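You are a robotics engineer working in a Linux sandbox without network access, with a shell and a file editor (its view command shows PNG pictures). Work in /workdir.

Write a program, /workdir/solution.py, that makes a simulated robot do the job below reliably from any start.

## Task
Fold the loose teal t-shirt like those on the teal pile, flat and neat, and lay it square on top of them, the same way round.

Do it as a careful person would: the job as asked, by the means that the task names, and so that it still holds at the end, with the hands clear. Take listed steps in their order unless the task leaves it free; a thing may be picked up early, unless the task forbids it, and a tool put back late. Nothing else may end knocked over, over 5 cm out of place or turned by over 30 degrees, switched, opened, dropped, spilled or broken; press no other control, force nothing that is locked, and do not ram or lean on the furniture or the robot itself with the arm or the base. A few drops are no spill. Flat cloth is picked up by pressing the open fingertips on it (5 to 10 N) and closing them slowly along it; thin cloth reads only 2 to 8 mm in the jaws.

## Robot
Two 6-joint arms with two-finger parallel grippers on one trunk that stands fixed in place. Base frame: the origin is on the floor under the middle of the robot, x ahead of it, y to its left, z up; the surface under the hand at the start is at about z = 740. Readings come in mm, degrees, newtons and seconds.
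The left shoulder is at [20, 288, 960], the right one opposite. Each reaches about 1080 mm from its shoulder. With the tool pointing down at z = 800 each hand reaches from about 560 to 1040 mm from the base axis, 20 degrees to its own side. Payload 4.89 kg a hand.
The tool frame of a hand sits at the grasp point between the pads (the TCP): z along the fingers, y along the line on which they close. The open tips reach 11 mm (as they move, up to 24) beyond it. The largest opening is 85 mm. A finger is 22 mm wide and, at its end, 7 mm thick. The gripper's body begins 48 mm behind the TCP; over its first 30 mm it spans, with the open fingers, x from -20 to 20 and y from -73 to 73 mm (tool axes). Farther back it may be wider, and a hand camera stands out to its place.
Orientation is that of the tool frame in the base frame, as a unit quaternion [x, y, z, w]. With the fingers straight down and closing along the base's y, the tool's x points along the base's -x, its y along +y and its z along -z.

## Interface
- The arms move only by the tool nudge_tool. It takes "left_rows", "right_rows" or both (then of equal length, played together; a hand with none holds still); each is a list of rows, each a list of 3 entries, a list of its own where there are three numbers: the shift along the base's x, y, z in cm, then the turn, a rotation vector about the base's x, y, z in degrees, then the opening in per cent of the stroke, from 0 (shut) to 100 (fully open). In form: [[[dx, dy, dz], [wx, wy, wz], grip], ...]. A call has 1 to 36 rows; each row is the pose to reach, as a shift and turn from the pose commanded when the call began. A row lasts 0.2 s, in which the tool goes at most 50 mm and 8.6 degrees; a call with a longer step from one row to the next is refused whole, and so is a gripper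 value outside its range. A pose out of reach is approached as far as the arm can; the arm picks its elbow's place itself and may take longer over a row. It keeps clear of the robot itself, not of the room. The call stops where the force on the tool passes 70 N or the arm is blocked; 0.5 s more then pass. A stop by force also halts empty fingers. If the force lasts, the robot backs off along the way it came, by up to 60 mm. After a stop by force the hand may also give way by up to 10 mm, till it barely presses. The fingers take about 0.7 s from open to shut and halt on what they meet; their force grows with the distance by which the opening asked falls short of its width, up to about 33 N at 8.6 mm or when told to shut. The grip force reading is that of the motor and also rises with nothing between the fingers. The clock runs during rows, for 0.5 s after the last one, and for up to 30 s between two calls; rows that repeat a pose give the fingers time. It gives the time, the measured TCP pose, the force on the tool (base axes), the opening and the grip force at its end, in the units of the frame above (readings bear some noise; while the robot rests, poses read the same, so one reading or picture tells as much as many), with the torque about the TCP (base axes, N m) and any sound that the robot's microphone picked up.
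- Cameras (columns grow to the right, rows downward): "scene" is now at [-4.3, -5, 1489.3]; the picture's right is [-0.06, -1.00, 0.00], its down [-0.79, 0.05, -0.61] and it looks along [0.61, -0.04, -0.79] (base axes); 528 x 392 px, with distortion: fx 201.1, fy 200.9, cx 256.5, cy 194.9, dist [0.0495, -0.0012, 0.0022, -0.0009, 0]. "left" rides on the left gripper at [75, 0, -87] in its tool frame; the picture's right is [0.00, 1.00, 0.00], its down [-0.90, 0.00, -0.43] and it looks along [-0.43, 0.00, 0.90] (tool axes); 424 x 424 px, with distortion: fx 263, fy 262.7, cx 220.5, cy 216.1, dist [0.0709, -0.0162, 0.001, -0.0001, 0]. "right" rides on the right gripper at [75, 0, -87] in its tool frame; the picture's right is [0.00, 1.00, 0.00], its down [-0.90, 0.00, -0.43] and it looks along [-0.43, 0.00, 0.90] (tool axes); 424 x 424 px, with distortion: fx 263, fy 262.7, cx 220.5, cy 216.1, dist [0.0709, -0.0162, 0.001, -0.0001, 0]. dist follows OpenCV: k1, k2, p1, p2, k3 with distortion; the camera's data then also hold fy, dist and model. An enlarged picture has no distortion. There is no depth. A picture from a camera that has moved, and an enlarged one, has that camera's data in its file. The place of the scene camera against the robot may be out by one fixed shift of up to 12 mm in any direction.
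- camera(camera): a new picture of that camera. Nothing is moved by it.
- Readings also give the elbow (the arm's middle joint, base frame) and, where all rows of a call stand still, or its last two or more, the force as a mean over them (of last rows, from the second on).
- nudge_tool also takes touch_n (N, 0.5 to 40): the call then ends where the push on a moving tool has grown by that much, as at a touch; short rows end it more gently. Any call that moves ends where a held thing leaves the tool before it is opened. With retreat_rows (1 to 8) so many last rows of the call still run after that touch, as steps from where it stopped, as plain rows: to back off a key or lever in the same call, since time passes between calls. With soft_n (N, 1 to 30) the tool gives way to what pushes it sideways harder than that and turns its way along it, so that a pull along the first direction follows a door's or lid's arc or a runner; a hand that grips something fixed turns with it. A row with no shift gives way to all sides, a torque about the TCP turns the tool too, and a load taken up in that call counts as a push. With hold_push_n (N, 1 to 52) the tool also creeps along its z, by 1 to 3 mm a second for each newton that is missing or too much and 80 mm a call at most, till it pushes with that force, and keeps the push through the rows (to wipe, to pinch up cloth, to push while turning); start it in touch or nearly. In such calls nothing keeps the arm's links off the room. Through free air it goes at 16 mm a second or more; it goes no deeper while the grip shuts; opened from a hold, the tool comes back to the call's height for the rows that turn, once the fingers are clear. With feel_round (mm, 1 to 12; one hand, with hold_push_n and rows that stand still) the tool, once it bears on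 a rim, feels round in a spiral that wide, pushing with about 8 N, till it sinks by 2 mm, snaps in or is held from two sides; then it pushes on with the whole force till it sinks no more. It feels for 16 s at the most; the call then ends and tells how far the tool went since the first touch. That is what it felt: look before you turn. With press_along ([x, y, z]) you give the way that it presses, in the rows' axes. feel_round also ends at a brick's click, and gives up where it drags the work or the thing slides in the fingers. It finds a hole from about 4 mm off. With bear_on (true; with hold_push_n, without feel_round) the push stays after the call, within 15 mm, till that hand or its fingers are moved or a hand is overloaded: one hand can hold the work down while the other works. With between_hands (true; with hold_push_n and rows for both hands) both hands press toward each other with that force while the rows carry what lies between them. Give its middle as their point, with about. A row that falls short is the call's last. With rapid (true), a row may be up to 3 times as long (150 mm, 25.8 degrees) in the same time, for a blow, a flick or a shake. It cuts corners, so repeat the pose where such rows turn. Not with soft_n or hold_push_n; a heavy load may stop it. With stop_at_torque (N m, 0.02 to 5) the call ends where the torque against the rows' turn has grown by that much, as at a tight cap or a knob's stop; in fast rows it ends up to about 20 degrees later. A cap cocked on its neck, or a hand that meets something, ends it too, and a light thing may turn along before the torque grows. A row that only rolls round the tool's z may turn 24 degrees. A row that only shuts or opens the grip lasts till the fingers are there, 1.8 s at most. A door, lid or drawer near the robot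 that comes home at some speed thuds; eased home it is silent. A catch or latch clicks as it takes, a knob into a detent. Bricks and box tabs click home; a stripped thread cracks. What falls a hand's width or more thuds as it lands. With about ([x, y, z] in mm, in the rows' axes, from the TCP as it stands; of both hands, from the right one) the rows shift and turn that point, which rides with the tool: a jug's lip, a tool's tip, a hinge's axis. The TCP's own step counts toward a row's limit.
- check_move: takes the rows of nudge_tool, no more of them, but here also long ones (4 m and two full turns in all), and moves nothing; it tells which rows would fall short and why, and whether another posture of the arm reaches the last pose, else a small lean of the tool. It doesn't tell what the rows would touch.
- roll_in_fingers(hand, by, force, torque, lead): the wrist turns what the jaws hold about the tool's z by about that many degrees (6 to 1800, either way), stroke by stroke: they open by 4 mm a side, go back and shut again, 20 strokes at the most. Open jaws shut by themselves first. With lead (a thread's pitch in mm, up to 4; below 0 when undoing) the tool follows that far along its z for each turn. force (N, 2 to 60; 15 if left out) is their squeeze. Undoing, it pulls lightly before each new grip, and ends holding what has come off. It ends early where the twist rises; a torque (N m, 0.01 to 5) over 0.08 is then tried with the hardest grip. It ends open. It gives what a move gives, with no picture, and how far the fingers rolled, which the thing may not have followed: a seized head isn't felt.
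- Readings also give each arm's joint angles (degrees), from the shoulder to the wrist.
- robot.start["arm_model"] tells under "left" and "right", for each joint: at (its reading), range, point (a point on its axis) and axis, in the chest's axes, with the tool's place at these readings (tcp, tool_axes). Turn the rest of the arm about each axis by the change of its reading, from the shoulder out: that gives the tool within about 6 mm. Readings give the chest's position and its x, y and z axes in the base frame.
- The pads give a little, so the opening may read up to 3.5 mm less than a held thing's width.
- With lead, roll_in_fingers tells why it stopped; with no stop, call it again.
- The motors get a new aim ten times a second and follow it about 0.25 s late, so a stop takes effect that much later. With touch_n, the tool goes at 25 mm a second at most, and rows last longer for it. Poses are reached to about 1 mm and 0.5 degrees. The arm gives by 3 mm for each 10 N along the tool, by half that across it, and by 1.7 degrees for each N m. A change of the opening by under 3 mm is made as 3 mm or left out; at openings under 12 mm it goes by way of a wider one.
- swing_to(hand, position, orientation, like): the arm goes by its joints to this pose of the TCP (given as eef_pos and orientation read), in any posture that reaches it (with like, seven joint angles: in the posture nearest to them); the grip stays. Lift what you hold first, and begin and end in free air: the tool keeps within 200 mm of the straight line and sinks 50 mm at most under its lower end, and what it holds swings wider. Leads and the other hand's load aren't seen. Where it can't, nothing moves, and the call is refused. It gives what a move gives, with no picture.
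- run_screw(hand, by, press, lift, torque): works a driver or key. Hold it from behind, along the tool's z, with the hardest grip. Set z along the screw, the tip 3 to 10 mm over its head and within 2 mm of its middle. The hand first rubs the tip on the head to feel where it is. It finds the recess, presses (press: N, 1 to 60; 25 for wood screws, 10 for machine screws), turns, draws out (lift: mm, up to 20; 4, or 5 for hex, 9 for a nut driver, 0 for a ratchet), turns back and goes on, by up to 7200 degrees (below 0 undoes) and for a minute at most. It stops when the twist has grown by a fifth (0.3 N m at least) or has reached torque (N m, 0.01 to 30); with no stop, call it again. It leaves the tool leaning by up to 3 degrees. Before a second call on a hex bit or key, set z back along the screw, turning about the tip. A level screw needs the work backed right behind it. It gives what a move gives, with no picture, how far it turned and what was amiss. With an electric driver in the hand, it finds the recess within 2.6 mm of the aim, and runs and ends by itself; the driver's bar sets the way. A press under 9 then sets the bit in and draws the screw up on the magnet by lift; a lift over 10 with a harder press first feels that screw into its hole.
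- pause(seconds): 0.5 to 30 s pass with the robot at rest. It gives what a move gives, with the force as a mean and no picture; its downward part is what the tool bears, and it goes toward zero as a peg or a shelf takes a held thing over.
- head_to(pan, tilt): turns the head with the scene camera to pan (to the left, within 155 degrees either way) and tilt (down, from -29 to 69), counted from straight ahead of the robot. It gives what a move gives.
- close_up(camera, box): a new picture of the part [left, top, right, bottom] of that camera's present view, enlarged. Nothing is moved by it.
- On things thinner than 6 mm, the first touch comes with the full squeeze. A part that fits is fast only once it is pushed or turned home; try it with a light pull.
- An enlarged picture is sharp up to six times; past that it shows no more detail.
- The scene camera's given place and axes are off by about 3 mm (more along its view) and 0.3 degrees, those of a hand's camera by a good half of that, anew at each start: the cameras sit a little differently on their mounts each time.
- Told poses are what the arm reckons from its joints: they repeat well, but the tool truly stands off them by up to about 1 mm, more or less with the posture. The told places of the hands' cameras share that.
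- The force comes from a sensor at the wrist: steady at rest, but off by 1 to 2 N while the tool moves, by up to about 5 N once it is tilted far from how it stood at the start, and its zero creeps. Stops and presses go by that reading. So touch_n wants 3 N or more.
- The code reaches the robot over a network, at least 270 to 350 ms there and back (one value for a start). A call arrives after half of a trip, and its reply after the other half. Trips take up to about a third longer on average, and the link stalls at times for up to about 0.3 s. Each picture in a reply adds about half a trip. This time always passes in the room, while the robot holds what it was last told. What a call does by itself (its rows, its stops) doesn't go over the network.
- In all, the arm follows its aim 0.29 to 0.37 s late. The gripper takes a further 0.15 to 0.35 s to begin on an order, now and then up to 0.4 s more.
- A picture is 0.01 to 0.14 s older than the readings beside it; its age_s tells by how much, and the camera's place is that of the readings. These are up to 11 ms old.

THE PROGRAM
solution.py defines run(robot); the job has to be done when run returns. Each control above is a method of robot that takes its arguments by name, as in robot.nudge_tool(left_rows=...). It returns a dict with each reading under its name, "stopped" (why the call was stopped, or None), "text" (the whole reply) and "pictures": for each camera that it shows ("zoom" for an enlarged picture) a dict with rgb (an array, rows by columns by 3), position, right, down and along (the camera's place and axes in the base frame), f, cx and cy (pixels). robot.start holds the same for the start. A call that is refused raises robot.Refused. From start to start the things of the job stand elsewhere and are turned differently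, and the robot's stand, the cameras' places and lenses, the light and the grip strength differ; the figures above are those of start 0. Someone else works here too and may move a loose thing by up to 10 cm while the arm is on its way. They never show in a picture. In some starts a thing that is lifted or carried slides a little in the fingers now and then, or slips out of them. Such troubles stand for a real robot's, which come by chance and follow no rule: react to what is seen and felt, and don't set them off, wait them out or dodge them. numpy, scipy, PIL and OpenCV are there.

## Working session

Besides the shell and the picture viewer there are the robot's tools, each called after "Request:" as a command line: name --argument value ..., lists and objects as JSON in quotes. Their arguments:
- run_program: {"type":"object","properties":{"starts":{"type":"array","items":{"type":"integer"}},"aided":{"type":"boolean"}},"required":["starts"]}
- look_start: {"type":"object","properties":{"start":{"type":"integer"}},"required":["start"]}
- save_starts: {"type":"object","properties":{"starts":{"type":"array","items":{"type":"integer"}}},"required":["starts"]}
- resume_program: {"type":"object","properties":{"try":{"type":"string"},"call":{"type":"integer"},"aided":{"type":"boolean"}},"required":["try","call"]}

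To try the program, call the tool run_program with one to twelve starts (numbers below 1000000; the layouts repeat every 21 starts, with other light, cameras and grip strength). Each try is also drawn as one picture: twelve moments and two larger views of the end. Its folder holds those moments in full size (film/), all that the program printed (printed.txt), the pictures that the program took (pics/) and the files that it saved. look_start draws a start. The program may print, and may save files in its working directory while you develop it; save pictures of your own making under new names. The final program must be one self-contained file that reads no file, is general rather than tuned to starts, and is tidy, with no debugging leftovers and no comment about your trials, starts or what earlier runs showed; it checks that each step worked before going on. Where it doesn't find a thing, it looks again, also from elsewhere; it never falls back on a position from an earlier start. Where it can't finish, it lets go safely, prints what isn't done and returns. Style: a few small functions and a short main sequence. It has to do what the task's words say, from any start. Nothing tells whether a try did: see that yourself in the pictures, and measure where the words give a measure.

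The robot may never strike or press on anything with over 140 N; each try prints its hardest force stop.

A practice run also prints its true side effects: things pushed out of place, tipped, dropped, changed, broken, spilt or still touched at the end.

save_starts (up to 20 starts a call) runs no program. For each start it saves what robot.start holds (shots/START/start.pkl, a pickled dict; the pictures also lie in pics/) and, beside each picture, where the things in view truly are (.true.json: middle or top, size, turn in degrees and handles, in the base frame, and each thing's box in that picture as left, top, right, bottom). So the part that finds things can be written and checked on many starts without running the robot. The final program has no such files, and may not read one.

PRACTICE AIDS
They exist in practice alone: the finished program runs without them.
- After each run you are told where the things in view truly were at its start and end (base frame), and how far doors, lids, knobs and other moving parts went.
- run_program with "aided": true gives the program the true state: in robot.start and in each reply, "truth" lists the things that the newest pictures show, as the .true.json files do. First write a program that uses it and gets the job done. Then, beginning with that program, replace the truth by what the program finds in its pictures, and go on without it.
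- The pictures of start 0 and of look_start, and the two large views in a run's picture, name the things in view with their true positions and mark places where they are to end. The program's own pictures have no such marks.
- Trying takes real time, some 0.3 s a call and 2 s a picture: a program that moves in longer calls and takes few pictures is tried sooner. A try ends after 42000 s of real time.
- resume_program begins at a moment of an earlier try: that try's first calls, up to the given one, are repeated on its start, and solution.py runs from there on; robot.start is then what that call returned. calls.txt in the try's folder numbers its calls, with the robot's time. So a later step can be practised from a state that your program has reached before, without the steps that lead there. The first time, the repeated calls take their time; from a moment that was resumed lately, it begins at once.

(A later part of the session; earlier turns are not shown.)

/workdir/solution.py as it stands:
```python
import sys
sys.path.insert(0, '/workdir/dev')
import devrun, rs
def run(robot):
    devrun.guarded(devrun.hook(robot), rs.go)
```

```bash
cd /workdir; cat dev/build.py; ls runs
```

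```text
"""build.py [rec]: core.py without its trace hook -> /workdir/solution.py (rec: with a recorder of the replies appended)"""
import ast,sys,re
src=open('/workdir/dev/core.py').read(); lines=src.split('\n'); drop=set()
for n in ast.walk(ast.parse(src)):
    if isinstance(n,ast.FunctionDef) and n.name=='trace': drop|=set(range(n.lineno-1,n.end_lineno+2))
    if isinstance(n,ast.Expr) and isinstance(n.value,ast.Call) and getattr(n.value.func,'id','')=='trace': drop|=set(range(n.lineno-1,n.end_lineno))
out='\n'.join(l for i,l in enumerate(lines) if i not in drop)
tree=ast.parse(out); assert 'trace' not in out
used={n.id for n in ast.walk(tree) if isinstance(n,ast.Name) and isinstance(n.ctx,ast.Load)}|{n.attr for n in ast.walk(tree) if isinstance(n,ast.Attribute)}
for f in ast.walk(tree):
    if isinstance(f,ast.FunctionDef):
        st={n.id for n in ast.walk(f) if isinstance(n,ast.Name) and isinstance(n.ctx,ast.Store)}|{a.arg for a in f.args.args}
        ld={n.id for n in ast.walk(f) if isinstance(n,ast.Name) and isinstance(n.ctx,ast.Load)}
        if st-ld-{'_'}: print('unused in',f.name,st-ld-{'_'})
        if f.name not in used and f.name not in('run','__init__'): print('unused function',f.name)
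for n in tree.body:
    if isinstance(n,ast.Assign):
        for t in ast.walk(n):
            if isinstance(t,ast.Name) and isinstance(t.ctx,ast.Store) and t.id not in used: print('unused global',t.id)
open('/workdir/dev/final.py','w').write(out)
if 'rec' in sys.argv:
    out+='''

_run = run


def run(robot):
    import pickle
    file = open("replies.pkl", "wb")

    class Recorder:
        start, Refused = robot.start, robot.Refused

        def __getattr__(self, name):
            def call(**arguments):
                try:
                    reply = getattr(robot, name)(**arguments)
                except robot.Refused as refusal:
                    pickle.dump((name, arguments, str(refusal)), file)
                    raise
                pickle.dump((name, arguments, dict(reply)), file)
                file.flush()
                return reply
            return call

    pickle.dump(dict(robot.start), file)
    _run(Recorder())
    file.close()
'''
open('/workdir/solution.py','w').write(out); print(len(out.split('\n')),'lines, longest',max(map(len,out.split('\n'))))
002_start0
003_start0
004_start21
004_start42
004_start63
004_start84
005_start0
005_start1
005_start105
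005_start11
005_start126
005_start14
005_start17
005_start18
005_start2
005_start6
005_start8
005_start9
006_start0
006_start1
006_start14
006_start18
006_start23
006_start25
006_start30
006_start38
006_start43
006_start48
006_start50
006_start54
007_start1
007_start14
007_start17
007_start30
007_start43
007_start50
007_start51
007_start8
007_start9
008_start147
008_start148
008_start149
008_start150
008_start153
008_start154
008_start155
008_start156
008_start159
008_start161
008_start165
008_start167
009_start168
009_start170
009_start171
009_start172
009_start174
009_start177
009_start178
009_start180
009_start182
009_start185
009_start187
009_start188
010_start189
010_start191
010_start192
010_start193
010_start194
010_start196
010_start198
010_start200
010_start201
010_start202
010_start204
010_start208
011_start210
011_start211
011_start212
011_start214
011_start216
011_start217
011_start218
011_start219
011_start222
011_start224
011_start227
011_start228
012_start231
012_start233
012_start234
012_start235
012_start237
012_start238
012_start240
012_start241
012_start244
012_start248
012_start249
012_start250
013_start252
013_start253
013_start255
013_start257
013_start260
013_start263
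013_start264
013_start266
013_start267
013_start268
013_start269
013_start272
014_start273
014_start274
014_start275
014_start277
014_start279
014_start287
014_start288
014_start289
014_start290
014_start291
014_start292
014_start293
015_start294
015_start295
015_start296
015_start298
015_start300
015_start301
015_start303
015_start304
015_start306
015_start307
015_start308
015_start311
016_start303
017_start303
018_start303
019_start303
020_start316
020_start318
020_start320
020_start323
020_start325
020_start326
020_start329
020_start330
020_start331
020_start332
020_start333
020_start334
021_start301
022_start301
```

```bash
cd /workdir/dev && sed -n 336,700p core.py
```

```text
    k1, k2 = picture.get("dist", np.zeros(5))[:2]
    scale = 1
    for _ in range(3):
        r2 = (x * x + y * y) / scale ** 2
        scale = 1 + k1 * r2 + k2 * r2 * r2
    rays = np.stack([x, y, scale], -1) @ np.array([picture["right"], picture["down"], picture["along"]])
    rays = np.float32(rays / np.linalg.norm(rays, axis=-1, keepdims=True))
    covered = np.zeros(x.shape, bool)
    for hand in SIDE:
        _, middles, radii = arm_shape(hand, poses[hand][None])
        offsets = middles[0] - picture["position"]
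        square = (offsets ** 2).sum(1) - radii ** 2
        outside = square > 500
        covered |= (rays @ np.float32(offsets[outside].T) > np.sqrt(square[outside])).any(-1)
    return cv2.resize(np.uint8(covered) * 255, (width, height)) > 40


class Sight:
    """A picture sorted into teal cloth (1), other things (-1) and what the arms hide (0)."""

    def __init__(self, picture, poses):
        self.picture = picture
        red, green, blue = cv2.split(np.log(cv2.GaussianBlur(np.float32(picture["rgb"]), (0, 0), 0.8) + 3))
        free = ~robot_mask(picture, poses)
        teal = (green - red - 0.8 * abs(blue - green - 0.03) > 0.2) & free
        teal = cv2.morphologyEx(np.uint8(teal), cv2.MORPH_OPEN, np.ones((3, 3), np.uint8))
        cloth = ndimage.binary_fill_holes(cv2.morphologyEx(teal, cv2.MORPH_CLOSE, np.ones((5, 5), np.uint8)))
        self.cloth = np.float32(np.where(cloth, 1, -1) * free)
        self.warmth = np.float32(np.where(free, red - blue, np.nan))
        self.orange = np.float32(cloth & free) * np.minimum(red - green, (red - blue) / 1.8)
        self.cream = np.float32(cloth & free & (abs(red - green) < 0.2) & (green > np.median(green[teal > 0]) + 0.45)
                                if teal.any() else teal)

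    def at(self, layer, points):
        """The layer's values at a grid of points."""
        return cv2.remap(getattr(self, layer), *project(self.picture, points), cv2.INTER_LINEAR)


def largest(mask):
    """The largest connected piece of a mask."""
    labels = ndimage.label(mask, np.ones((3,) * mask.ndim))[0]
    return labels == np.bincount(labels.ravel(), minlength=2)[1:].argmax() + 1


def area(mask):
    """The area of a mask on a plan, in cm2."""
    return mask.sum() * CELL ** 2 / 100


def grid(xs, ys, z):
    return np.stack(np.broadcast_arrays(np.float32(xs)[:, None], np.float32(ys)[None], np.float32(z)), -1)


def find_table(sight):
    """The rectangle along whose sides the wood's warm colour changes most."""
    xs, ys = np.arange(100, 1400, 5), np.arange(-1300, 900, 5)
    points = grid(xs, ys, TABLE_Z)
    warmth = np.where(sight.at("cloth", points) < -0.99, sight.at("warmth", points), np.nan)
    along_x = np.nan_to_num(np.clip(np.roll(warmth, 2, 0) - np.roll(warmth, -2, 0), -0.5, 0.5))
    along_y = np.nan_to_num(np.clip(np.roll(warmth, 2, 1) - np.roll(warmth, -2, 1), -0.5, 0.5))
    far, near, sides = along_x.cumsum(1), abs(ndimage.uniform_filter1d(along_x, 9, 1)).cumsum(1), along_y.cumsum(0)
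    best = (0, None)
    for depth in range(140, 149, 2):
        ends = near[:-depth] + far[depth:]
        side = sides[depth:] - sides[:-depth]
        for width in range(238, 250, 2):
            score = ends[:, width:] - ends[:, :-width] + side[:, width:] - side[:, :-width] - 0.6 * width
            i, j = np.unravel_index(score.argmax(), score.shape)
            if best[1] is None or score[i, j] > best[0]:
                best = (score[i, j], Table(xs[i], xs[i + depth], ys[j], ys[j + width]))
    trace("table", best)
    return best[1]


class Plan:
    """What some pictures show on a level plane over the table."""

    def __init__(self, sights, table, z, agree=False):
        self.corner = np.array([table.near - 100.0, table.right - 20.0])
        self.points = grid(np.arange(self.corner[0], table.far + 60, CELL),
                           np.arange(self.corner[1], table.left + 130, CELL), z)
        self.sights = sights
        votes = np.array([sight.at("cloth", self.points) for sight in sights])
        nearness = np.array([((self.points - np.float32(s.picture["position"])) ** 2).sum(-1) / 1e5 for s in sights]) ** -4
        self.weights = abs(votes) * nearness + 1e-12
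        self.weights /= self.weights.sum(0)
        vote = (votes * self.weights).sum(0)
        self.bare = (votes < -0.3).any(0) if agree else vote < -0.05
        self.cloth = (vote > 0.05) & ~self.bare

    def spots(self, layer, least=0.5):
        """Where a colour of the print shows."""
        return sum(s.at(layer, self.points) * w for s, w in zip(self.sights, self.weights)) > least

    def places(self, mask):
        return np.argwhere(mask) * CELL + self.corner

    def inside(self, polygon, margin=0):
        cells = np.int32(np.round((np.asarray(polygon) - self.corner)[:, ::-1] / CELL))
        mask = cv2.fillPoly(np.zeros(self.cloth.shape, np.uint8), [cells], 1)
        if margin:
            cv2.polylines(mask, [cells], True, int(margin > 0), int(2 * abs(margin) / CELL))
        return mask > 0

    def leave_out(self, polygon, margin):
        """Forget the cloth within a polygon, and all but the largest piece outside it."""
        self.cloth = largest(self.cloth & ~self.inside(polygon, margin))
        return self

    def rim(self):
        """Where the cloth is seen to end."""
        return self.cloth & ~ndimage.binary_erosion(self.cloth) & ndimage.binary_dilation(self.bare, iterations=2)

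    def edge(self):
        return self.places(self.rim())

    def fit(self, outline, frame, scales=(60, 40, 25, 15, 10, 8), edge=None):
        """Move a frame till the outline, given in that frame, lies on the cloth's edge."""
        samples, normals = [], []
        for a, b in zip(outline, np.roll(outline, -1, 0)):
            count = int(np.linalg.norm(b - a) // 3) + 1
            samples += list(np.linspace(a, b, count, endpoint=False))
            normals += [unit(bearing(b - a) + 90)] * count
        samples, normals, edge = np.array(samples), np.array(normals), self.edge() if edge is None else edge
        tree, middle = cKDTree(samples), samples.mean(0)
        for scale in np.repeat(scales, 3):
            seen = frame.local(edge)
            off, nearest = tree.query(seen)
            normal, arm = normals[nearest], seen - middle
            slopes = np.c_[normal, (arm[:, 0] * normal[:, 1] - arm[:, 1] * normal[:, 0]) / 200]
            weighted = slopes.T / (1 + (off / scale) ** 2) ** 2
            step = np.linalg.solve(weighted @ slopes + np.eye(3), weighted @ ((seen - samples[nearest]) * normal).sum(1))
            frame = Frame(frame.world(middle + step[:2]), frame.angle + np.degrees(step[2] / 200))
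            frame = Frame(frame.world(-middle), frame.angle)
        return frame

    def rim_along(self, polygon, margin):
        """Where the cloth is seen to end close to a polygon's sides."""
        return self.places(self.rim() & self.inside(polygon, margin) & ~self.inside(polygon, -margin))

    def misfit(self, polygon, margin):
        """The area of cloth well outside a polygon and of bare ground well inside it."""
        return area(self.cloth & ~self.inside(polygon, margin) | self.bare & self.inside(polygon, -margin))


def find_prints(plan):
    """For each print that shows whole, the frame of a folded shirt that bears it."""
    labels = ndimage.label(ndimage.binary_closing(plan.spots("orange", 0.27), iterations=3))[0]
    cream, found = plan.places(plan.spots("cream")), []
    for label in np.flatnonzero(np.bincount(labels.ravel())[1:] * CELL ** 2 > 3500) + 1:
        field = plan.places(ndimage.binary_fill_holes(labels == label))
        middle = field.mean(0)
        up = np.linalg.eigh(np.cov(field.T))[1][:, 0]
        around = cream[np.linalg.norm(cream - middle, axis=1) < 140] - middle
        up = up if (around @ up).sum() < 0 else -up
        found.append(Frame(middle + 18 * up, bearing(up)))
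    return found


def print_near(plan, expected, radius):
    """The frame of a folded shirt whose print shows within a radius of where it is expected, or None."""
    return next((frame for frame in find_prints(plan) if distance(frame, expected) < radius), None)


def print_width(plan, shirt):
    """How wide a folded shirt's print looks; a pleat makes it narrower."""
    along, across = shirt.local(plan.places(plan.spots("cream"))).T
    across = across[(abs(along - 10) < 50) & (abs(across) < 110)]
    return np.ptp(np.percentile(across, [2, 98])) if len(across) else 0


def find_pile(plan, expected):
    """The pile's frame (at its middle, pointing to the collar), near the expected one if there is one; or None."""
    best = (0.5, None)
    for guess in find_prints(plan):
        if not expected or distance(guess, expected) < 160:
            frame = plan.fit(FOLDED, guess, (20, 12, 8, 5))
            share = len(plan.rim_along(frame.world(FOLDED), 14)) * CELL / (2 * PILE_SIZE.sum())
            trace("pile", guess, frame, share)
            if share > best[0]:
                best = (share, frame)
    return best[1]


def corner_near(plan, point, inset):
    """Where to pinch the cloth's corner at a point, and the bearing from the corner into the cloth."""
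    cloth = plan.places(plan.cloth)
    inward = bearing(cloth[np.linalg.norm(cloth - point, axis=1) < 50].mean(0) - point)
    return point + inset * unit(inward), inward


def find_tip(plan, pile, expected=None):
    """The point of a heap that sticks out most on the side facing the robot, with room for the fingers beside the pile."""
    depth = ndimage.distance_transform_edt(~plan.bare) * plan.cloth * CELL
    beyond = ndimage.distance_transform_edt(depth < min(32, depth.max() * 0.9)) * CELL
    places = plan.edge()
    score = (beyond - 500 * plan.inside(pile.world(FOLDED), 55))[plan.rim()] - 0.4 * places[:, 0]
    if expected is not None:
        score -= 0.25 * np.maximum(np.linalg.norm(places - expected, axis=1) - 100, 0)
    best = (score > score.max() - 6) & (np.linalg.norm(places - places[score.argmax()], axis=1) < 40)
    return places[best].mean(0)


def find_lowest(sights, top):
    """Where to take the lowest corner of the cloth that hangs from a point, or None."""
    offsets, heights = np.arange(-150, 151, 5), np.arange(PILE_Z + 20, top[2] - 250, 5)
    points = np.array([grid(top[0] + offsets, top[1] + offsets, z) for z in heights])
    votes = np.array([sight.at("cloth", points.reshape(len(heights), -1, 3)) for sight in sights])
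    solid = ((votes > 0.3).sum(0) >= 2) & (votes > -0.3).all(0)
    cloth = points[largest(solid.reshape(points.shape[:3]))]
    if not len(cloth):
        return None
    bottom = cloth[cloth[:, 2] < cloth[:, 2].min() + 6]
    lowest = bottom[np.linalg.norm(bottom - bottom.mean(0), axis=1).argmin()]
    around = cloth[np.linalg.norm(cloth - lowest, axis=1) < 25].mean(0)
    return np.array([*(lowest[:2] + around[:2]) / 2, bottom[:, 2].mean() + 20], float)


def upright_view(sight, poses):
    """The cloth on the upright plane through both hands: 5 mm a cell, downward and from the left hand to the right."""
    left, right = poses["left"][:3], poses["right"][:3]
    line = np.linspace(left, right, int(np.linalg.norm(right - left) / 5))
    drop = np.arange(0, min(left[2], right[2]) - TABLE_Z, 5)
    return sight.at("cloth", line - drop[:, None, None] * [0, 0, 1])


# ---------------------------------------------------------------- basic acts

def parked(*hands):
    return {hand: pose((440, 400 * SIDE[hand]), 1150, opening=STROKE) for hand in hands}


def lifted(rig, hands, z):
    """The leg that takes hands straight up to a height, unless they are above it."""
    return {hand: rig.shifted(hand, (0, 0, max(0, z - rig.poses[hand][2]))) for hand in hands}


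def viewpoint(hand, target, z=1200):
    """A pose from which the hand's camera looks down at a place on the table."""
    base = shoulder(hand)[:2]
    out = np.asarray(target) - [50, 0] - base
    xy = base + unit(bearing(out)) * np.clip(np.linalg.norm(out), 360, 690 + 0.5 * (1200 - z))
    lean = np.degrees(np.arctan((target - xy + [75, 0]) / (z + 87 - TABLE_Z))) - [12, 0]
    return pose(xy, z, lean, 0, STROKE)


def look(rig, targets, z=1200, first=()):
    """Pictures from the given hands, each brought over its target."""
    rig.move(*first, {hand: viewpoint(hand, target, z) for hand, target in targets.items()})
    return [rig.picture(hand) for hand in targets]


def shirt_plan(rig, sights, height, margin=12):
    """The loose shirt as the pictures show it beside the pile, taken to lie at a height over the table."""
    plan = Plan(sights, rig.table, TABLE_Z + height).leave_out(rig.pile.world(FOLDED), margin)
    if area(plan.cloth) < 25 or plan.rim().sum() < 20:
        raise Trouble("the loose shirt is not in sight")
    return plan


def pinch_poses(table, hand, xy, yaw, opening, surface=TABLE_Z + 3, slack=30, tilt=0, flips=(0, 180), toe=(0, 0), over=None):
    """Poses with both fingertips on a place, closing across the yaw and leaning along it; the nearest to the wish first.

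    The toe is a small lean toward the cloth, which keeps the outer finger on the table beside a thick edge.
    If the cloth is to be carried over a fold line, the wrist must be able to keep its yaw on the other side.
    """
    tilts, turns, flips = (v.ravel() for v in np.meshgrid(range(-48, 49, 6), range(-slack, slack + 1, 10), flips))
    heading = bearing(xy - shoulder(hand)[:2])
    yaws = heading + wrap(yaw + turns + flips - heading)
    ways, closing, reach = unit(yaws).T, unit(yaws + 90).T, tip_reach(opening)
    leans = ways * tilts[:, None] + closing * (closing @ toe)[:, None]
    cosines, sines = unit(tilts)
    poses = np.c_[xy - reach * np.sin(np.radians(leans)), surface + reach * cosines + 11 * abs(sines),
                  leans, yaws, np.full(len(yaws), opening)]
    poses = poses[np.argsort(abs(tilts - tilt) + 0.6 * abs(turns) + 0.05 * abs(yaws))]
    if over:
        onward = bearing(over.world(over.local(xy) * [-1, 1]) - shoulder(hand)[:2])
        poses = poses[abs(poses[:, 5] - onward - 12 * SIDE[hand]) < 155]
    return poses[allowed(hand, poses, table) & allowed(hand, poses + [0, 0, 70, 0, 0, 0, 0], table)]


def plan_pinch(rig, places, **wishes):
    """A pinching pose for each hand's place, with the arms clear of each other; a wish may be given by hand."""
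    choices = {hand: rig.poses[hand][None] for hand in SIDE}
    for hand, place in places.items():
        own = {name: wish[hand] if isinstance(wish, dict) else wish for name, wish in wishes.items()}
        choices[hand] = pinch_poses(rig.table, hand, place, **own)
    first, second = sorted(SIDE, key=lambda hand: len(choices[hand]))
    for chosen in choices[first][:40]:
        clear = choices[second][arm_gap(second, choices[second], chosen) > 25]
        if len(clear):
            return {hand: chosen if hand == first else clear[0] for hand in places}
    raise Trouble("the shirt cannot be reached where it is to be pinched")


def raised(poses, by, opening=None):
    return {hand: np.r_[p[:2], p[2] + by, p[3:6], p[6] if opening is None else opening] for hand, p in poses.items()}


def pinch(rig, poses, above=60, press=7, least=EMPTY):
    """Press the open fingertips on the cloth and close them; tell whether all the hands caught enough."""
    rig.move(raised(poses, above), raised(poses, 14), raised(poses, 1))
    if rig.shut(list(poses), press, least):
        return True
    rig.holding -= set(poses)
    rig.move(raised(poses, 4), rest=3)
    rig.move(raised(poses, 60))
    return False


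def let_go(rig, hands, opening=28):
    """Open the hands; gives the leg that takes them back and up."""
    rig.holding -= set(hands)
    rig.move({hand: rig.shifted(hand, opening=opening) for hand in hands})
    return {hand: rig.shifted(hand, rotation(rig.poses[hand]).apply([0, 0, -50]) + [0, 0, 25]) for hand in hands}


# ---------------------------------------------------------------- opening the shirt out

def free_middle(rig):
    """The y nearest to the robot's middle about which the shirt's length finds room beside the pile."""
    return max(rig.pile.world(FOLDED)[:, 1].max() + 14 + LENGTH / 2, min(0, rig.table.left - LENGTH / 2))


def front_line(table):
    """The x up to which the shirt is laid toward the robot."""
    return max(table.near + 22, 340)


def survey(rig):
    """Look the table over and note where the pile is; gives the loose shirt's plan, or None if it lies on the pile."""
    table = rig.table
    for shift in (0, -110, 110):
        x = (table.near + table.far) / 2 + shift
        sights = look(rig, {"left": (x, table.left - 380), "right": (x, table.right + 340 + shift / 2)}, 1230)
        rig.pile = find_pile(Plan(sights, table, PILE_Z), rig.pile) or rig.pile
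        if rig.pile:
            plan = Plan(sights, table, TABLE_Z + 15, agree=True).leave_out(rig.pile.world(FOLDED), 20)
            trace("survey", area(plan.cloth), plan=plan)
            if area(plan.cloth) > 150:
                return plan
            if rig.carried:
                return None
    raise Trouble("the loose shirt is not in sight" if rig.pile else "the pile is not in sight")


def take_tip(rig, plan):
    """Pinch the part of the loose shirt that sticks out most, with the left hand if it gets there."""
    tip, inset = find_tip(plan, rig.pile), 7
    for attempt in range(6):
        hand = "left" if len(pinch_poses(rig.table, "left", tip, 0, 50, slack=90)) > 10 else "right"
        rig.move({**parked(OTHER[hand]), hand: viewpoint(hand, tip + [30, 0], 1000)})
        plan = shirt_plan(rig, [rig.picture(hand)], 8, 20)
        expected, tip = tip, find_tip(plan, rig.pile, tip)
        place, inward = corner_near(plan, tip, inset)
        poses = pinch_poses(rig.table, hand, place, inward, 50, slack=90)
        trace("tip", expected, tip, plan=plan, marks=[expected, tip])
        if np.linalg.norm(tip - expected) < 110 + 60 * attempt and len(poses):
            if pinch(rig, plan_pinch(rig, {hand: place}, yaw=inward, opening=50, slack=90), above=130):
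                return
            inset += 6
    raise Trouble("the loose shirt could not be picked up")


def hanging_pose(rig, hand):
```

```bash
cd /workdir/dev && sed -n 700,1030p core.py
```

```text
def hanging_pose(rig, hand):
    """As high as the hand gets over a part of the table that both hands reach."""
    xy = np.array([np.clip(rig.table.near + 200, 600, 680), min(0, rig.table.left - 150)])
    out = xy - shoulder(hand)[:2]
    z = 1060 + np.sqrt(790 ** 2 - (np.sqrt(out @ out - 131 ** 2) - 242) ** 2)
    heading = bearing(out) + 10 * SIDE[hand]
    return pose(xy, z, 90 * unit(heading), heading)


def take_lowest(rig, holder):
    """Let the shirt hang from one hand and take its lowest corner with the other, once that has come to rest."""
    hand, top = OTHER[holder], hanging_pose(rig, holder)
    side = SIDE[hand]
    heading = bearing(top[:2] - shoulder(hand)[:2]) - 12 * side

    def facing(point, away, around=0):
        turned = heading - side * around / 2
        return pose(point[:2] - away * unit(heading - side * around), point[2], 75 * unit(turned), turned, STROKE)

    def watching(point):
        views = np.array([facing(point, away, around) for away, around in ((230, 42), (220, 28), (200, 14), (180, 0))])
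        return views[allowed(hand, views, rig.table).argmax()]

    guess, first, misses = top[:3] + [*20 * unit(top[5]), -720], [lifted(rig, [holder], 1000)], 0
    for attempt in range(7):
        top[5] = hanging_pose(rig, holder)[5] + 35 * SIDE[holder] * ((misses + attempt // 3) % 4)
        rig.move(*first, {holder: top, hand: watching(guess)}, rest=8)
        sights, first = [rig.picture("scene"), rig.picture(hand)], []
        rough = find_lowest(sights, top)
        if rough is None:
            guess[2] = top[2] - (570, 430, 720)[attempt % 3]
            continue
        guess[2] = rough[2]
        rig.move({hand: facing(rough, 130)})
        corner = find_lowest(sights + [rig.picture(hand)], top)
        trace("lowest", rough, corner, truth=True)
        if corner is None or np.linalg.norm(corner - rough) > 50 + 15 * attempt:
            continue
        rig.move({hand: facing(corner, 80)}, {hand: facing(corner, -2 - 12 * (misses % 2))}, speed=160)
        if rig.shut([hand]):
            trace("took", shoot=[hand], rig=rig, truth=True)
            return
        rig.move({hand: facing(corner, 0)}, {hand: facing(corner, 150)})
        misses += 1
    raise Trouble("the lowest corner of the shirt could not be taken")


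def spread_poses(x, middle, span, z, tilt=30):
    return {hand: pose((x, middle + side * span / 2), z, tilt * unit(-50 * side), -50 * side) for hand, side in SIDE.items()}


def hem_hand_of(rig):
    """The hand at the hem and how deep the free sleeve hangs, if the hands hold a hem corner and the opposite cuff."""
    cloth = largest(upright_view(rig.picture("scene"), rig.poses) > 0)
    depths = 5 * (cloth * np.arange(len(cloth))[:, None]).max(0)
    beside, middle = {"left": depths[14:30].mean(), "right": depths[-30:-14].mean()}, np.array_split(depths, 3)[1]
    trace("diagonal", depths[::8], cloth.sum() / 4, beside, middle.mean(), truth=True)
    if middle.mean() < 40:
        rig.holding = {max(beside, key=beside.get)}
        raise Slip("the shirt hangs from one hand only")
    hem_hand = "left" if depths.argmax() < len(depths) / 2 else "right"
    if middle.mean() < 290 or beside[hem_hand] > min(120, beside[OTHER[hem_hand]] - 15):
        return None
    return hem_hand, depths.max()


def hands_apart(rig):
    return np.linalg.norm((rig.poses["left"] - rig.poses["right"])[:3])


def stretch_out(rig):
    """Bring both hands level over the far part of the table and draw the cloth between them taut."""
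    span = hands_apart(rig) + 10
    rig.move(spread_poses(front_line(rig.table) + 490, min(free_middle(rig) / 2, rig.table.left - span / 2), span, 1330))
    rig.feel({hand: rig.shifted(hand, (0, 45 * side, 0)) for hand, side in SIDE.items()}, 3.5)


def hand_over(rig, holder):
    """Leave the shirt hanging from the other hand."""
    span, top = hands_apart(rig), hanging_pose(rig, OTHER[holder])
    level = spread_poses(top[0], top[1], 0.8 * span, 1370, 60)
    under = level[holder].copy()
    under[:3] = top[:3] + np.array([0, 0.42 * SIDE[holder], -0.72]) * span
    rig.move(level, {OTHER[holder]: top, holder: under})
    let_go(rig, [holder], STROKE)
    rig.move(rig.poses, rest=10)


def take_off_pile(rig):
    """Lift a badly laid shirt off the pile, by a shoulder if that can be had, and pass it to the left hand."""
    rig.move(parked("left"))
    for place in ([125, -105], [125, 105], [70, 0], [-60, 0]):
        poses = pinch_poses(rig.table, "right", rig.pile.world(place), rig.pile.angle, 40, PILE_Z + 8, slack=90)
        if len(poses) and pinch(rig, {"right": poses[0]}, above=90):
            take_lowest(rig, "right")
            hand_over(rig, "right")
            return
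    raise Trouble("the shirt could not be taken off the pile")


def pick_up(rig):
    """Find the pile and the shirt, and take the shirt in one hand."""
    plan, rig.pile_under_shirt = survey(rig), None
    rig.note(rig.robot.head_to(pan=float(bearing([700, free_middle(rig) / 2])), tilt=38))
    if plan:
        take_tip(rig, plan)
    else:
        take_off_pile(rig)


def hold_diagonally(rig, holder):
    """Pass the shirt from hand to hand till they hold a hem corner and the opposite cuff; gives what hem_hand_of does."""
    for attempt in range(4):
        if attempt:
            hand_over(rig, holder)
            holder = OTHER[holder]
        take_lowest(rig, holder)
        trace("span", hands_apart(rig))
        if hands_apart(rig) > 630:
            stretch_out(rig)
            held = hem_hand_of(rig)
            if held:
                return held
    raise Trouble("the shirt did not open out")


def take_shoulder(rig, hem_hand, depth):
    """Lay the hanging sleeve on the table and move the hand at the cuff over to its shoulder; tell whether it holds there."""
    hand, side = OTHER[hem_hand], SIDE[hem_hand]
    x, y = rig.poses[hem_hand][:2]
    laid = spread_poses(front_line(rig.table) + 10, (y + rig.poses[hand][1]) / 2, hands_apart(rig) - 30, 845, 0)
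    rig.move(raised(rig.poses, min(depth, 410) - 495), laid)
    cuff = np.array([x - 30, y - 200 * side])
    first = [let_go(rig, [hand], STROKE)]
    for attempt in range(3):
        plan = shirt_plan(rig, look(rig, {hand: cuff - [90, 170 * side]}, 1100, first), 4, 15)
        edge, limit = plan.edge(), cuff[0] - 230
        edge = edge[edge[:, 0] > limit]
        if len(edge) < 100:
            break
        cuff, first = edge[(edge @ unit(33 * side)).argmax()], []
        frame = plan.fit(OUTLINE, Frame(cuff, 133 * side).moved(-CUFF * [1, -side]), edge=edge)
        place = frame.world((SHOULDER_HOLD + [4 * attempt, 0]) * [1, -side])
        share = (plan.rim_along(frame.world(OUTLINE), 10)[:, 0] > limit).sum() / len(edge)
        trace("cuff", cuff - [x, y], frame, share, plan=plan, marks=[cuff, place], outline=frame.world(OUTLINE), truth=True)
        if share < 0.68:
            break
        if pinch(rig, plan_pinch(rig, {hand: place}, yaw=frame.angle, opening=40, slack=50)):
            return True
    return False


def side_poses(rig, hem_hand, span, x, height, lean=0):
    """Poses that hold the shirt's side level and across the robot, over the free part of the table."""
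    middle = free_middle(rig) + 19 * SIDE[hem_hand]
    return {hand: pose((x, middle + side * span / 2), TABLE_Z + height, (lean, 0), 90 * np.sign(rig.poses[hand][5] or 1))
            for hand, side in SIDE.items()}


def hang_by_side(rig, poses):
    """Lift the shirt by a shoulder and the hem and let it come to rest."""
    rig.move({hand: rig.shifted(hand, (0, -8 * side, 1020 - rig.poses[hand][2])) for hand, side in SIDE.items()}, poses, rest=3)
    trace("hanging", hands_apart(rig), shoot=["scene"], rig=rig, truth=True)


def lay_away(rig, hem_hand):
    """Spread the shirt, held by a shoulder and the hem corner, away from the robot; gives its frame."""
    side, held = SIDE[hem_hand], CORNER_HOLD - SHOULDER_HOLD
    hands_at = partial(side_poses, rig, hem_hand, np.linalg.norm(held) + 14)
    start = max(front_line(rig.table), 400)
    hang_by_side(rig, hands_at(start, HANG + 12))
    rig.move(hands_at(start, HANG - 80), hands_at(min(start + 440, rig.table.far - 60), 45), speed=200)
    frame = Frame(rig.poses[OTHER[hem_hand]][:2], side * (90 + bearing(held)))
    return frame.moved(-SHOULDER_HOLD * [1, -side])


def take_hem(rig, hem_hand, frame):
    """Move the hand from the hem corner to the line on which that side is to be folded; tell whether it holds there."""
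    far = -SIDE[hem_hand]
    crease = np.interp(OUTLINE[:, 0], *np.c_[SHOULDER_HOLD, CORNER_HOLD]) + 6
    outline = np.c_[OUTLINE[:, 0], far * np.minimum(OUTLINE[:, 1], crease)]
    first = [let_go(rig, [hem_hand])]
    for attempt in range(3):
        plan = shirt_plan(rig, look(rig, {hem_hand: frame.world([LENGTH - 200, -50 * far])}, first=first), 5)
        frame, first = plan.fit(outline, frame), []
        misfit = plan.misfit(frame.world(outline), 20)
        trace("spread", frame, misfit, plan=plan, outline=frame.world(outline), truth=True)
        if misfit > 400:
            break
        across = far * HEM_HOLD[1]
        place = frame.world([ends_of_line(plan, frame, across)[1] - 19 - 4 * attempt, across])
        trace("hem", frame.local(place), [sides_at(plan, frame, a).round() for a in (400, 500, 600, 660)])
        if pinch(rig, plan_pinch(rig, {hem_hand: place}, yaw=frame.angle, opening=48)):
            return True
    return False


def lay_out(rig, hem_hand):
    """Lay the shirt, held at both ends of a fold line, toward the robot with that side folded on top; gives its frame."""
    side, front = SIDE[hem_hand], front_line(rig.table)
    span = np.linalg.norm(grip_point(rig.poses["left"]) - grip_point(rig.poses["right"]))
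    hands_at = partial(side_poses, rig, hem_hand, span + 12)
    hang_by_side(rig, hands_at(min(front + HANG - 12, 1020, rig.table.far - 50), HANG))
    rig.move(raised(rig.poses, -25), hands_at(front + 20, 45, 25), hands_at(front, 34, 25), speed=200)
    frame = Frame(np.array([front + FOLD - 25, free_middle(rig) - side * LENGTH / 2]), side * (90 - bearing(HEM_HOLD - SHOULDER_HOLD)))
    trace("laid", frame, span, rig=rig, truth=True)
    return frame


# ---------------------------------------------------------------- folding

def look_at_shirt(rig, frame):
    """Let the shirt go and look at both its ends."""
    ends = sorted((frame.world([along, 0]) + [25, 0] for along in (140, LENGTH - 140)), key=lambda p: -p[1])
    return shirt_plan(rig, look(rig, dict(zip(SIDE, ends)), first=[let_go(rig, SIDE)]), 5)


def pinch_places(rig, places, least=EMPTY, **wishes):
    """Pinch a place with each hand, pressing harder if they catch too little; tell whether both hold cloth."""
    poses = plan_pinch(rig, places, **wishes)
    return pinch(rig, poses, least=least) or pinch(rig, poses, press=10)


def ends_of_line(plan, frame, across):
    """Where the cloth begins and ends along a line of a frame."""
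    along, aside = frame.local(plan.places(plan.cloth)).T
    along = along[abs(aside - across) < 6]
    if not len(along):
        raise Trouble("the shirt does not lie as expected")
    return np.array([along.min(), along.max()])


def sides_at(plan, frame, along):
    """Where the cloth begins and ends across a frame."""
    return ends_of_line(plan, Frame(frame.origin, frame.angle + 90), -along)


def by_side(places):
    """Two places, each given to the hand on its side."""
    return dict(zip(SIDE, sorted(places, key=lambda place: -place[1])))


def lay_again(rig, plan, frame):
    """Lift the shirt by both ends of its far fold line and lay it out on its other face; gives its frame."""
    far = np.sign(frame.axes[1, 0])
    top, bottom = far * SHOULDER_HOLD[1], far * HEM_HOLD[1]
    points = (ends_of_line(plan, frame, top)[0] + 15, top), (ends_of_line(plan, frame, bottom)[1] - 19, bottom)
    if pinch_places(rig, by_side(frame.world(points)), yaw=frame.angle, opening=48):
        return lay_out(rig, "left" if far < 0 else "right")
    return frame


def turn_over(rig, line, arch, short, drop, height, drag=0, stretch=0):
    """Carry the pinched cloth over a fold line, whose frame points to the hands; on a slip, lay it back and tell so.

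    The hands rise by a share (arch) of their distance from the line, stop short of their mirror image and drop to a
    height over the table. First they drag the whole shirt toward them and stretch the cloth between them, if asked.
    """
    starts, pulled, peaks, ends = dict(rig.poses), {}, {}, {}
    grips = {hand: line.local(grip_point(start)[:2]) for hand, start in starts.items()}
    apart = {hand: np.sign(grips[hand] - grips[OTHER[hand]])[1] * stretch / 2 for hand in SIDE}
    landings = {hand: line.world([short + drag - out, across + apart[hand]]) for hand, (out, across) in grips.items()}
    for hand in sorted(SIDE, key=lambda h: -np.linalg.norm(landings[h] - shoulder(h)[:2])):
        pull, out = pose([drag, apart[hand]] @ line.axes, 0), grips[hand][0]
        start, wanted = starts[hand] + pull, pose(landings[hand], TABLE_Z + height, 30 * unit(line.angle), starts[hand][5])
        ends[hand] = rig.fitted(hand, wanted, ends.get(OTHER[hand]), GRIP_DEPTH)
        pulled[hand] = start - 0.2 * pull
        peaks[hand] = start + (ends[hand] - start) * out / (2 * out - short) + pose((0, 0), arch * out)
    try:
        rig.move(raised(starts, 12), raised(pulled, 20 + drag / 2), peaks, raised(ends, drop), ends, speed=170)
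    except Slip:
        rig.holding.clear()
        halfway = {hand: (starts[hand] + rig.poses[hand]) / 2 for hand in SIDE}
        rig.move(raised(halfway, np.linalg.norm((halfway["left"] - starts["left"])[:2]) / 2), raised(starts, 6), speed=170)
        return False
    trace("flap", shoot=["scene"], rig=rig, truth=True)
    return True


def half_width(along):
    """How far the side folds lie from the middle line: less at the shoulders, which spread when the shirt is carried."""
    return FOLD + 0.03 * (along - CROSS_FOLD)


def fit_sides(plan, frame, both):
    """The frame of a shirt that has its near side, or both sides, folded in, and the area (cm2) amiss."""
    far, fold = np.sign(frame.axes[1, 0]), half_width(OUTLINE[:, 0])
    outline = np.c_[OUTLINE[:, 0], far * np.clip(OUTLINE[:, 1], -fold, fold if both else None)]
    edge = plan.edge()
    frame = plan.fit(outline, frame, edge=edge if both else edge[far * frame.local(edge)[:, 1] > -90])
    misfit = plan.misfit(frame.world(outline), 20)
    trace("both sides" if both else "one side", frame, misfit, plan=plan, outline=frame.world(outline), truth=True)
    return frame, misfit


def fold_far_side(rig, plan, frame):
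    """Fold the far side in, making up for most of what the near fold is off."""
    far = np.sign(frame.axes[1, 0])
    edge = frame.local(plan.edge()) * [1, far]
    cuff, corner = edge[(edge @ unit(92)).argmax()], edge[(edge @ unit(45)).argmax()]
    places = by_side(frame.world(np.array([cuff + [0, -24], corner + [-14, -16]]) * [1, far]))
    alongs = np.linspace(100, LENGTH - 60, 8)
    lacking = half_width(alongs) + [(far * sides_at(plan, frame, along)).min() for along in alongs]
    slope, across = np.polyfit(alongs, half_width(alongs) + np.clip(0.8 * lacking, -12, 12) + 2, 1)
    trace("near edge", lacking.round(), across, np.degrees(slope))
    line = Frame(frame.world([0, far * across]), frame.angle + far * (90 + np.degrees(slope)))
    if pinch_places(rig, places, yaw=frame.angle, opening=40, slack=90, over=line):
        turn_over(rig, line, arch=0.55, short=14, drop=15, height=25)


def fold_in_half(rig, plan, frame):
    """Carry the strip's right end over to the left; gives the fold's frame, pointing to the open end, or None."""
    # The bend takes up some of the upper half, so that half is made the longer for it.
    collar_right = frame.axes[0, 1] > 0
    line = Frame(frame.world([CROSS_FOLD + (22 if collar_right else -22), 0]), frame.angle + 180 * collar_right)
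    trace("strip", np.array([sides_at(plan, frame, a) for a in range(80, 700, 100)]).T.round().tolist())
    end = np.mean([ends_of_line(plan, line, across)[1] for across in (-105, 105)]) - 22
    corners = line.world([[end, across] for across in sides_at(plan, line, end - 30) + [30, -30]])
    places = min((dict(zip(SIDE, order)) for order in (corners, corners[::-1])),
                 key=lambda places: max(np.linalg.norm(p - way * line.axes[0] - shoulder(hand)[:2])
                                        for hand, p in places.items() for way in (0, 2 * end - 100)))
    drag = max(0, line.origin[1] + end - min(rig.table.left + 50, 550))
    trace("half", line, end, drag)
    held = pinch_places(rig, places, 2.5, yaw=line.angle + 90, opening=54, surface=TABLE_Z + 4, slack=90,
                        toe=-6 * line.axes[0], over=line)
    if held and turn_over(rig, line, arch=0.8, short=75, drop=30, height=32, drag=drag, stretch=10):
        return Frame(line.world([drag, 0]), line.angle + 180)
    return None


def fold_up(rig, frame):
```

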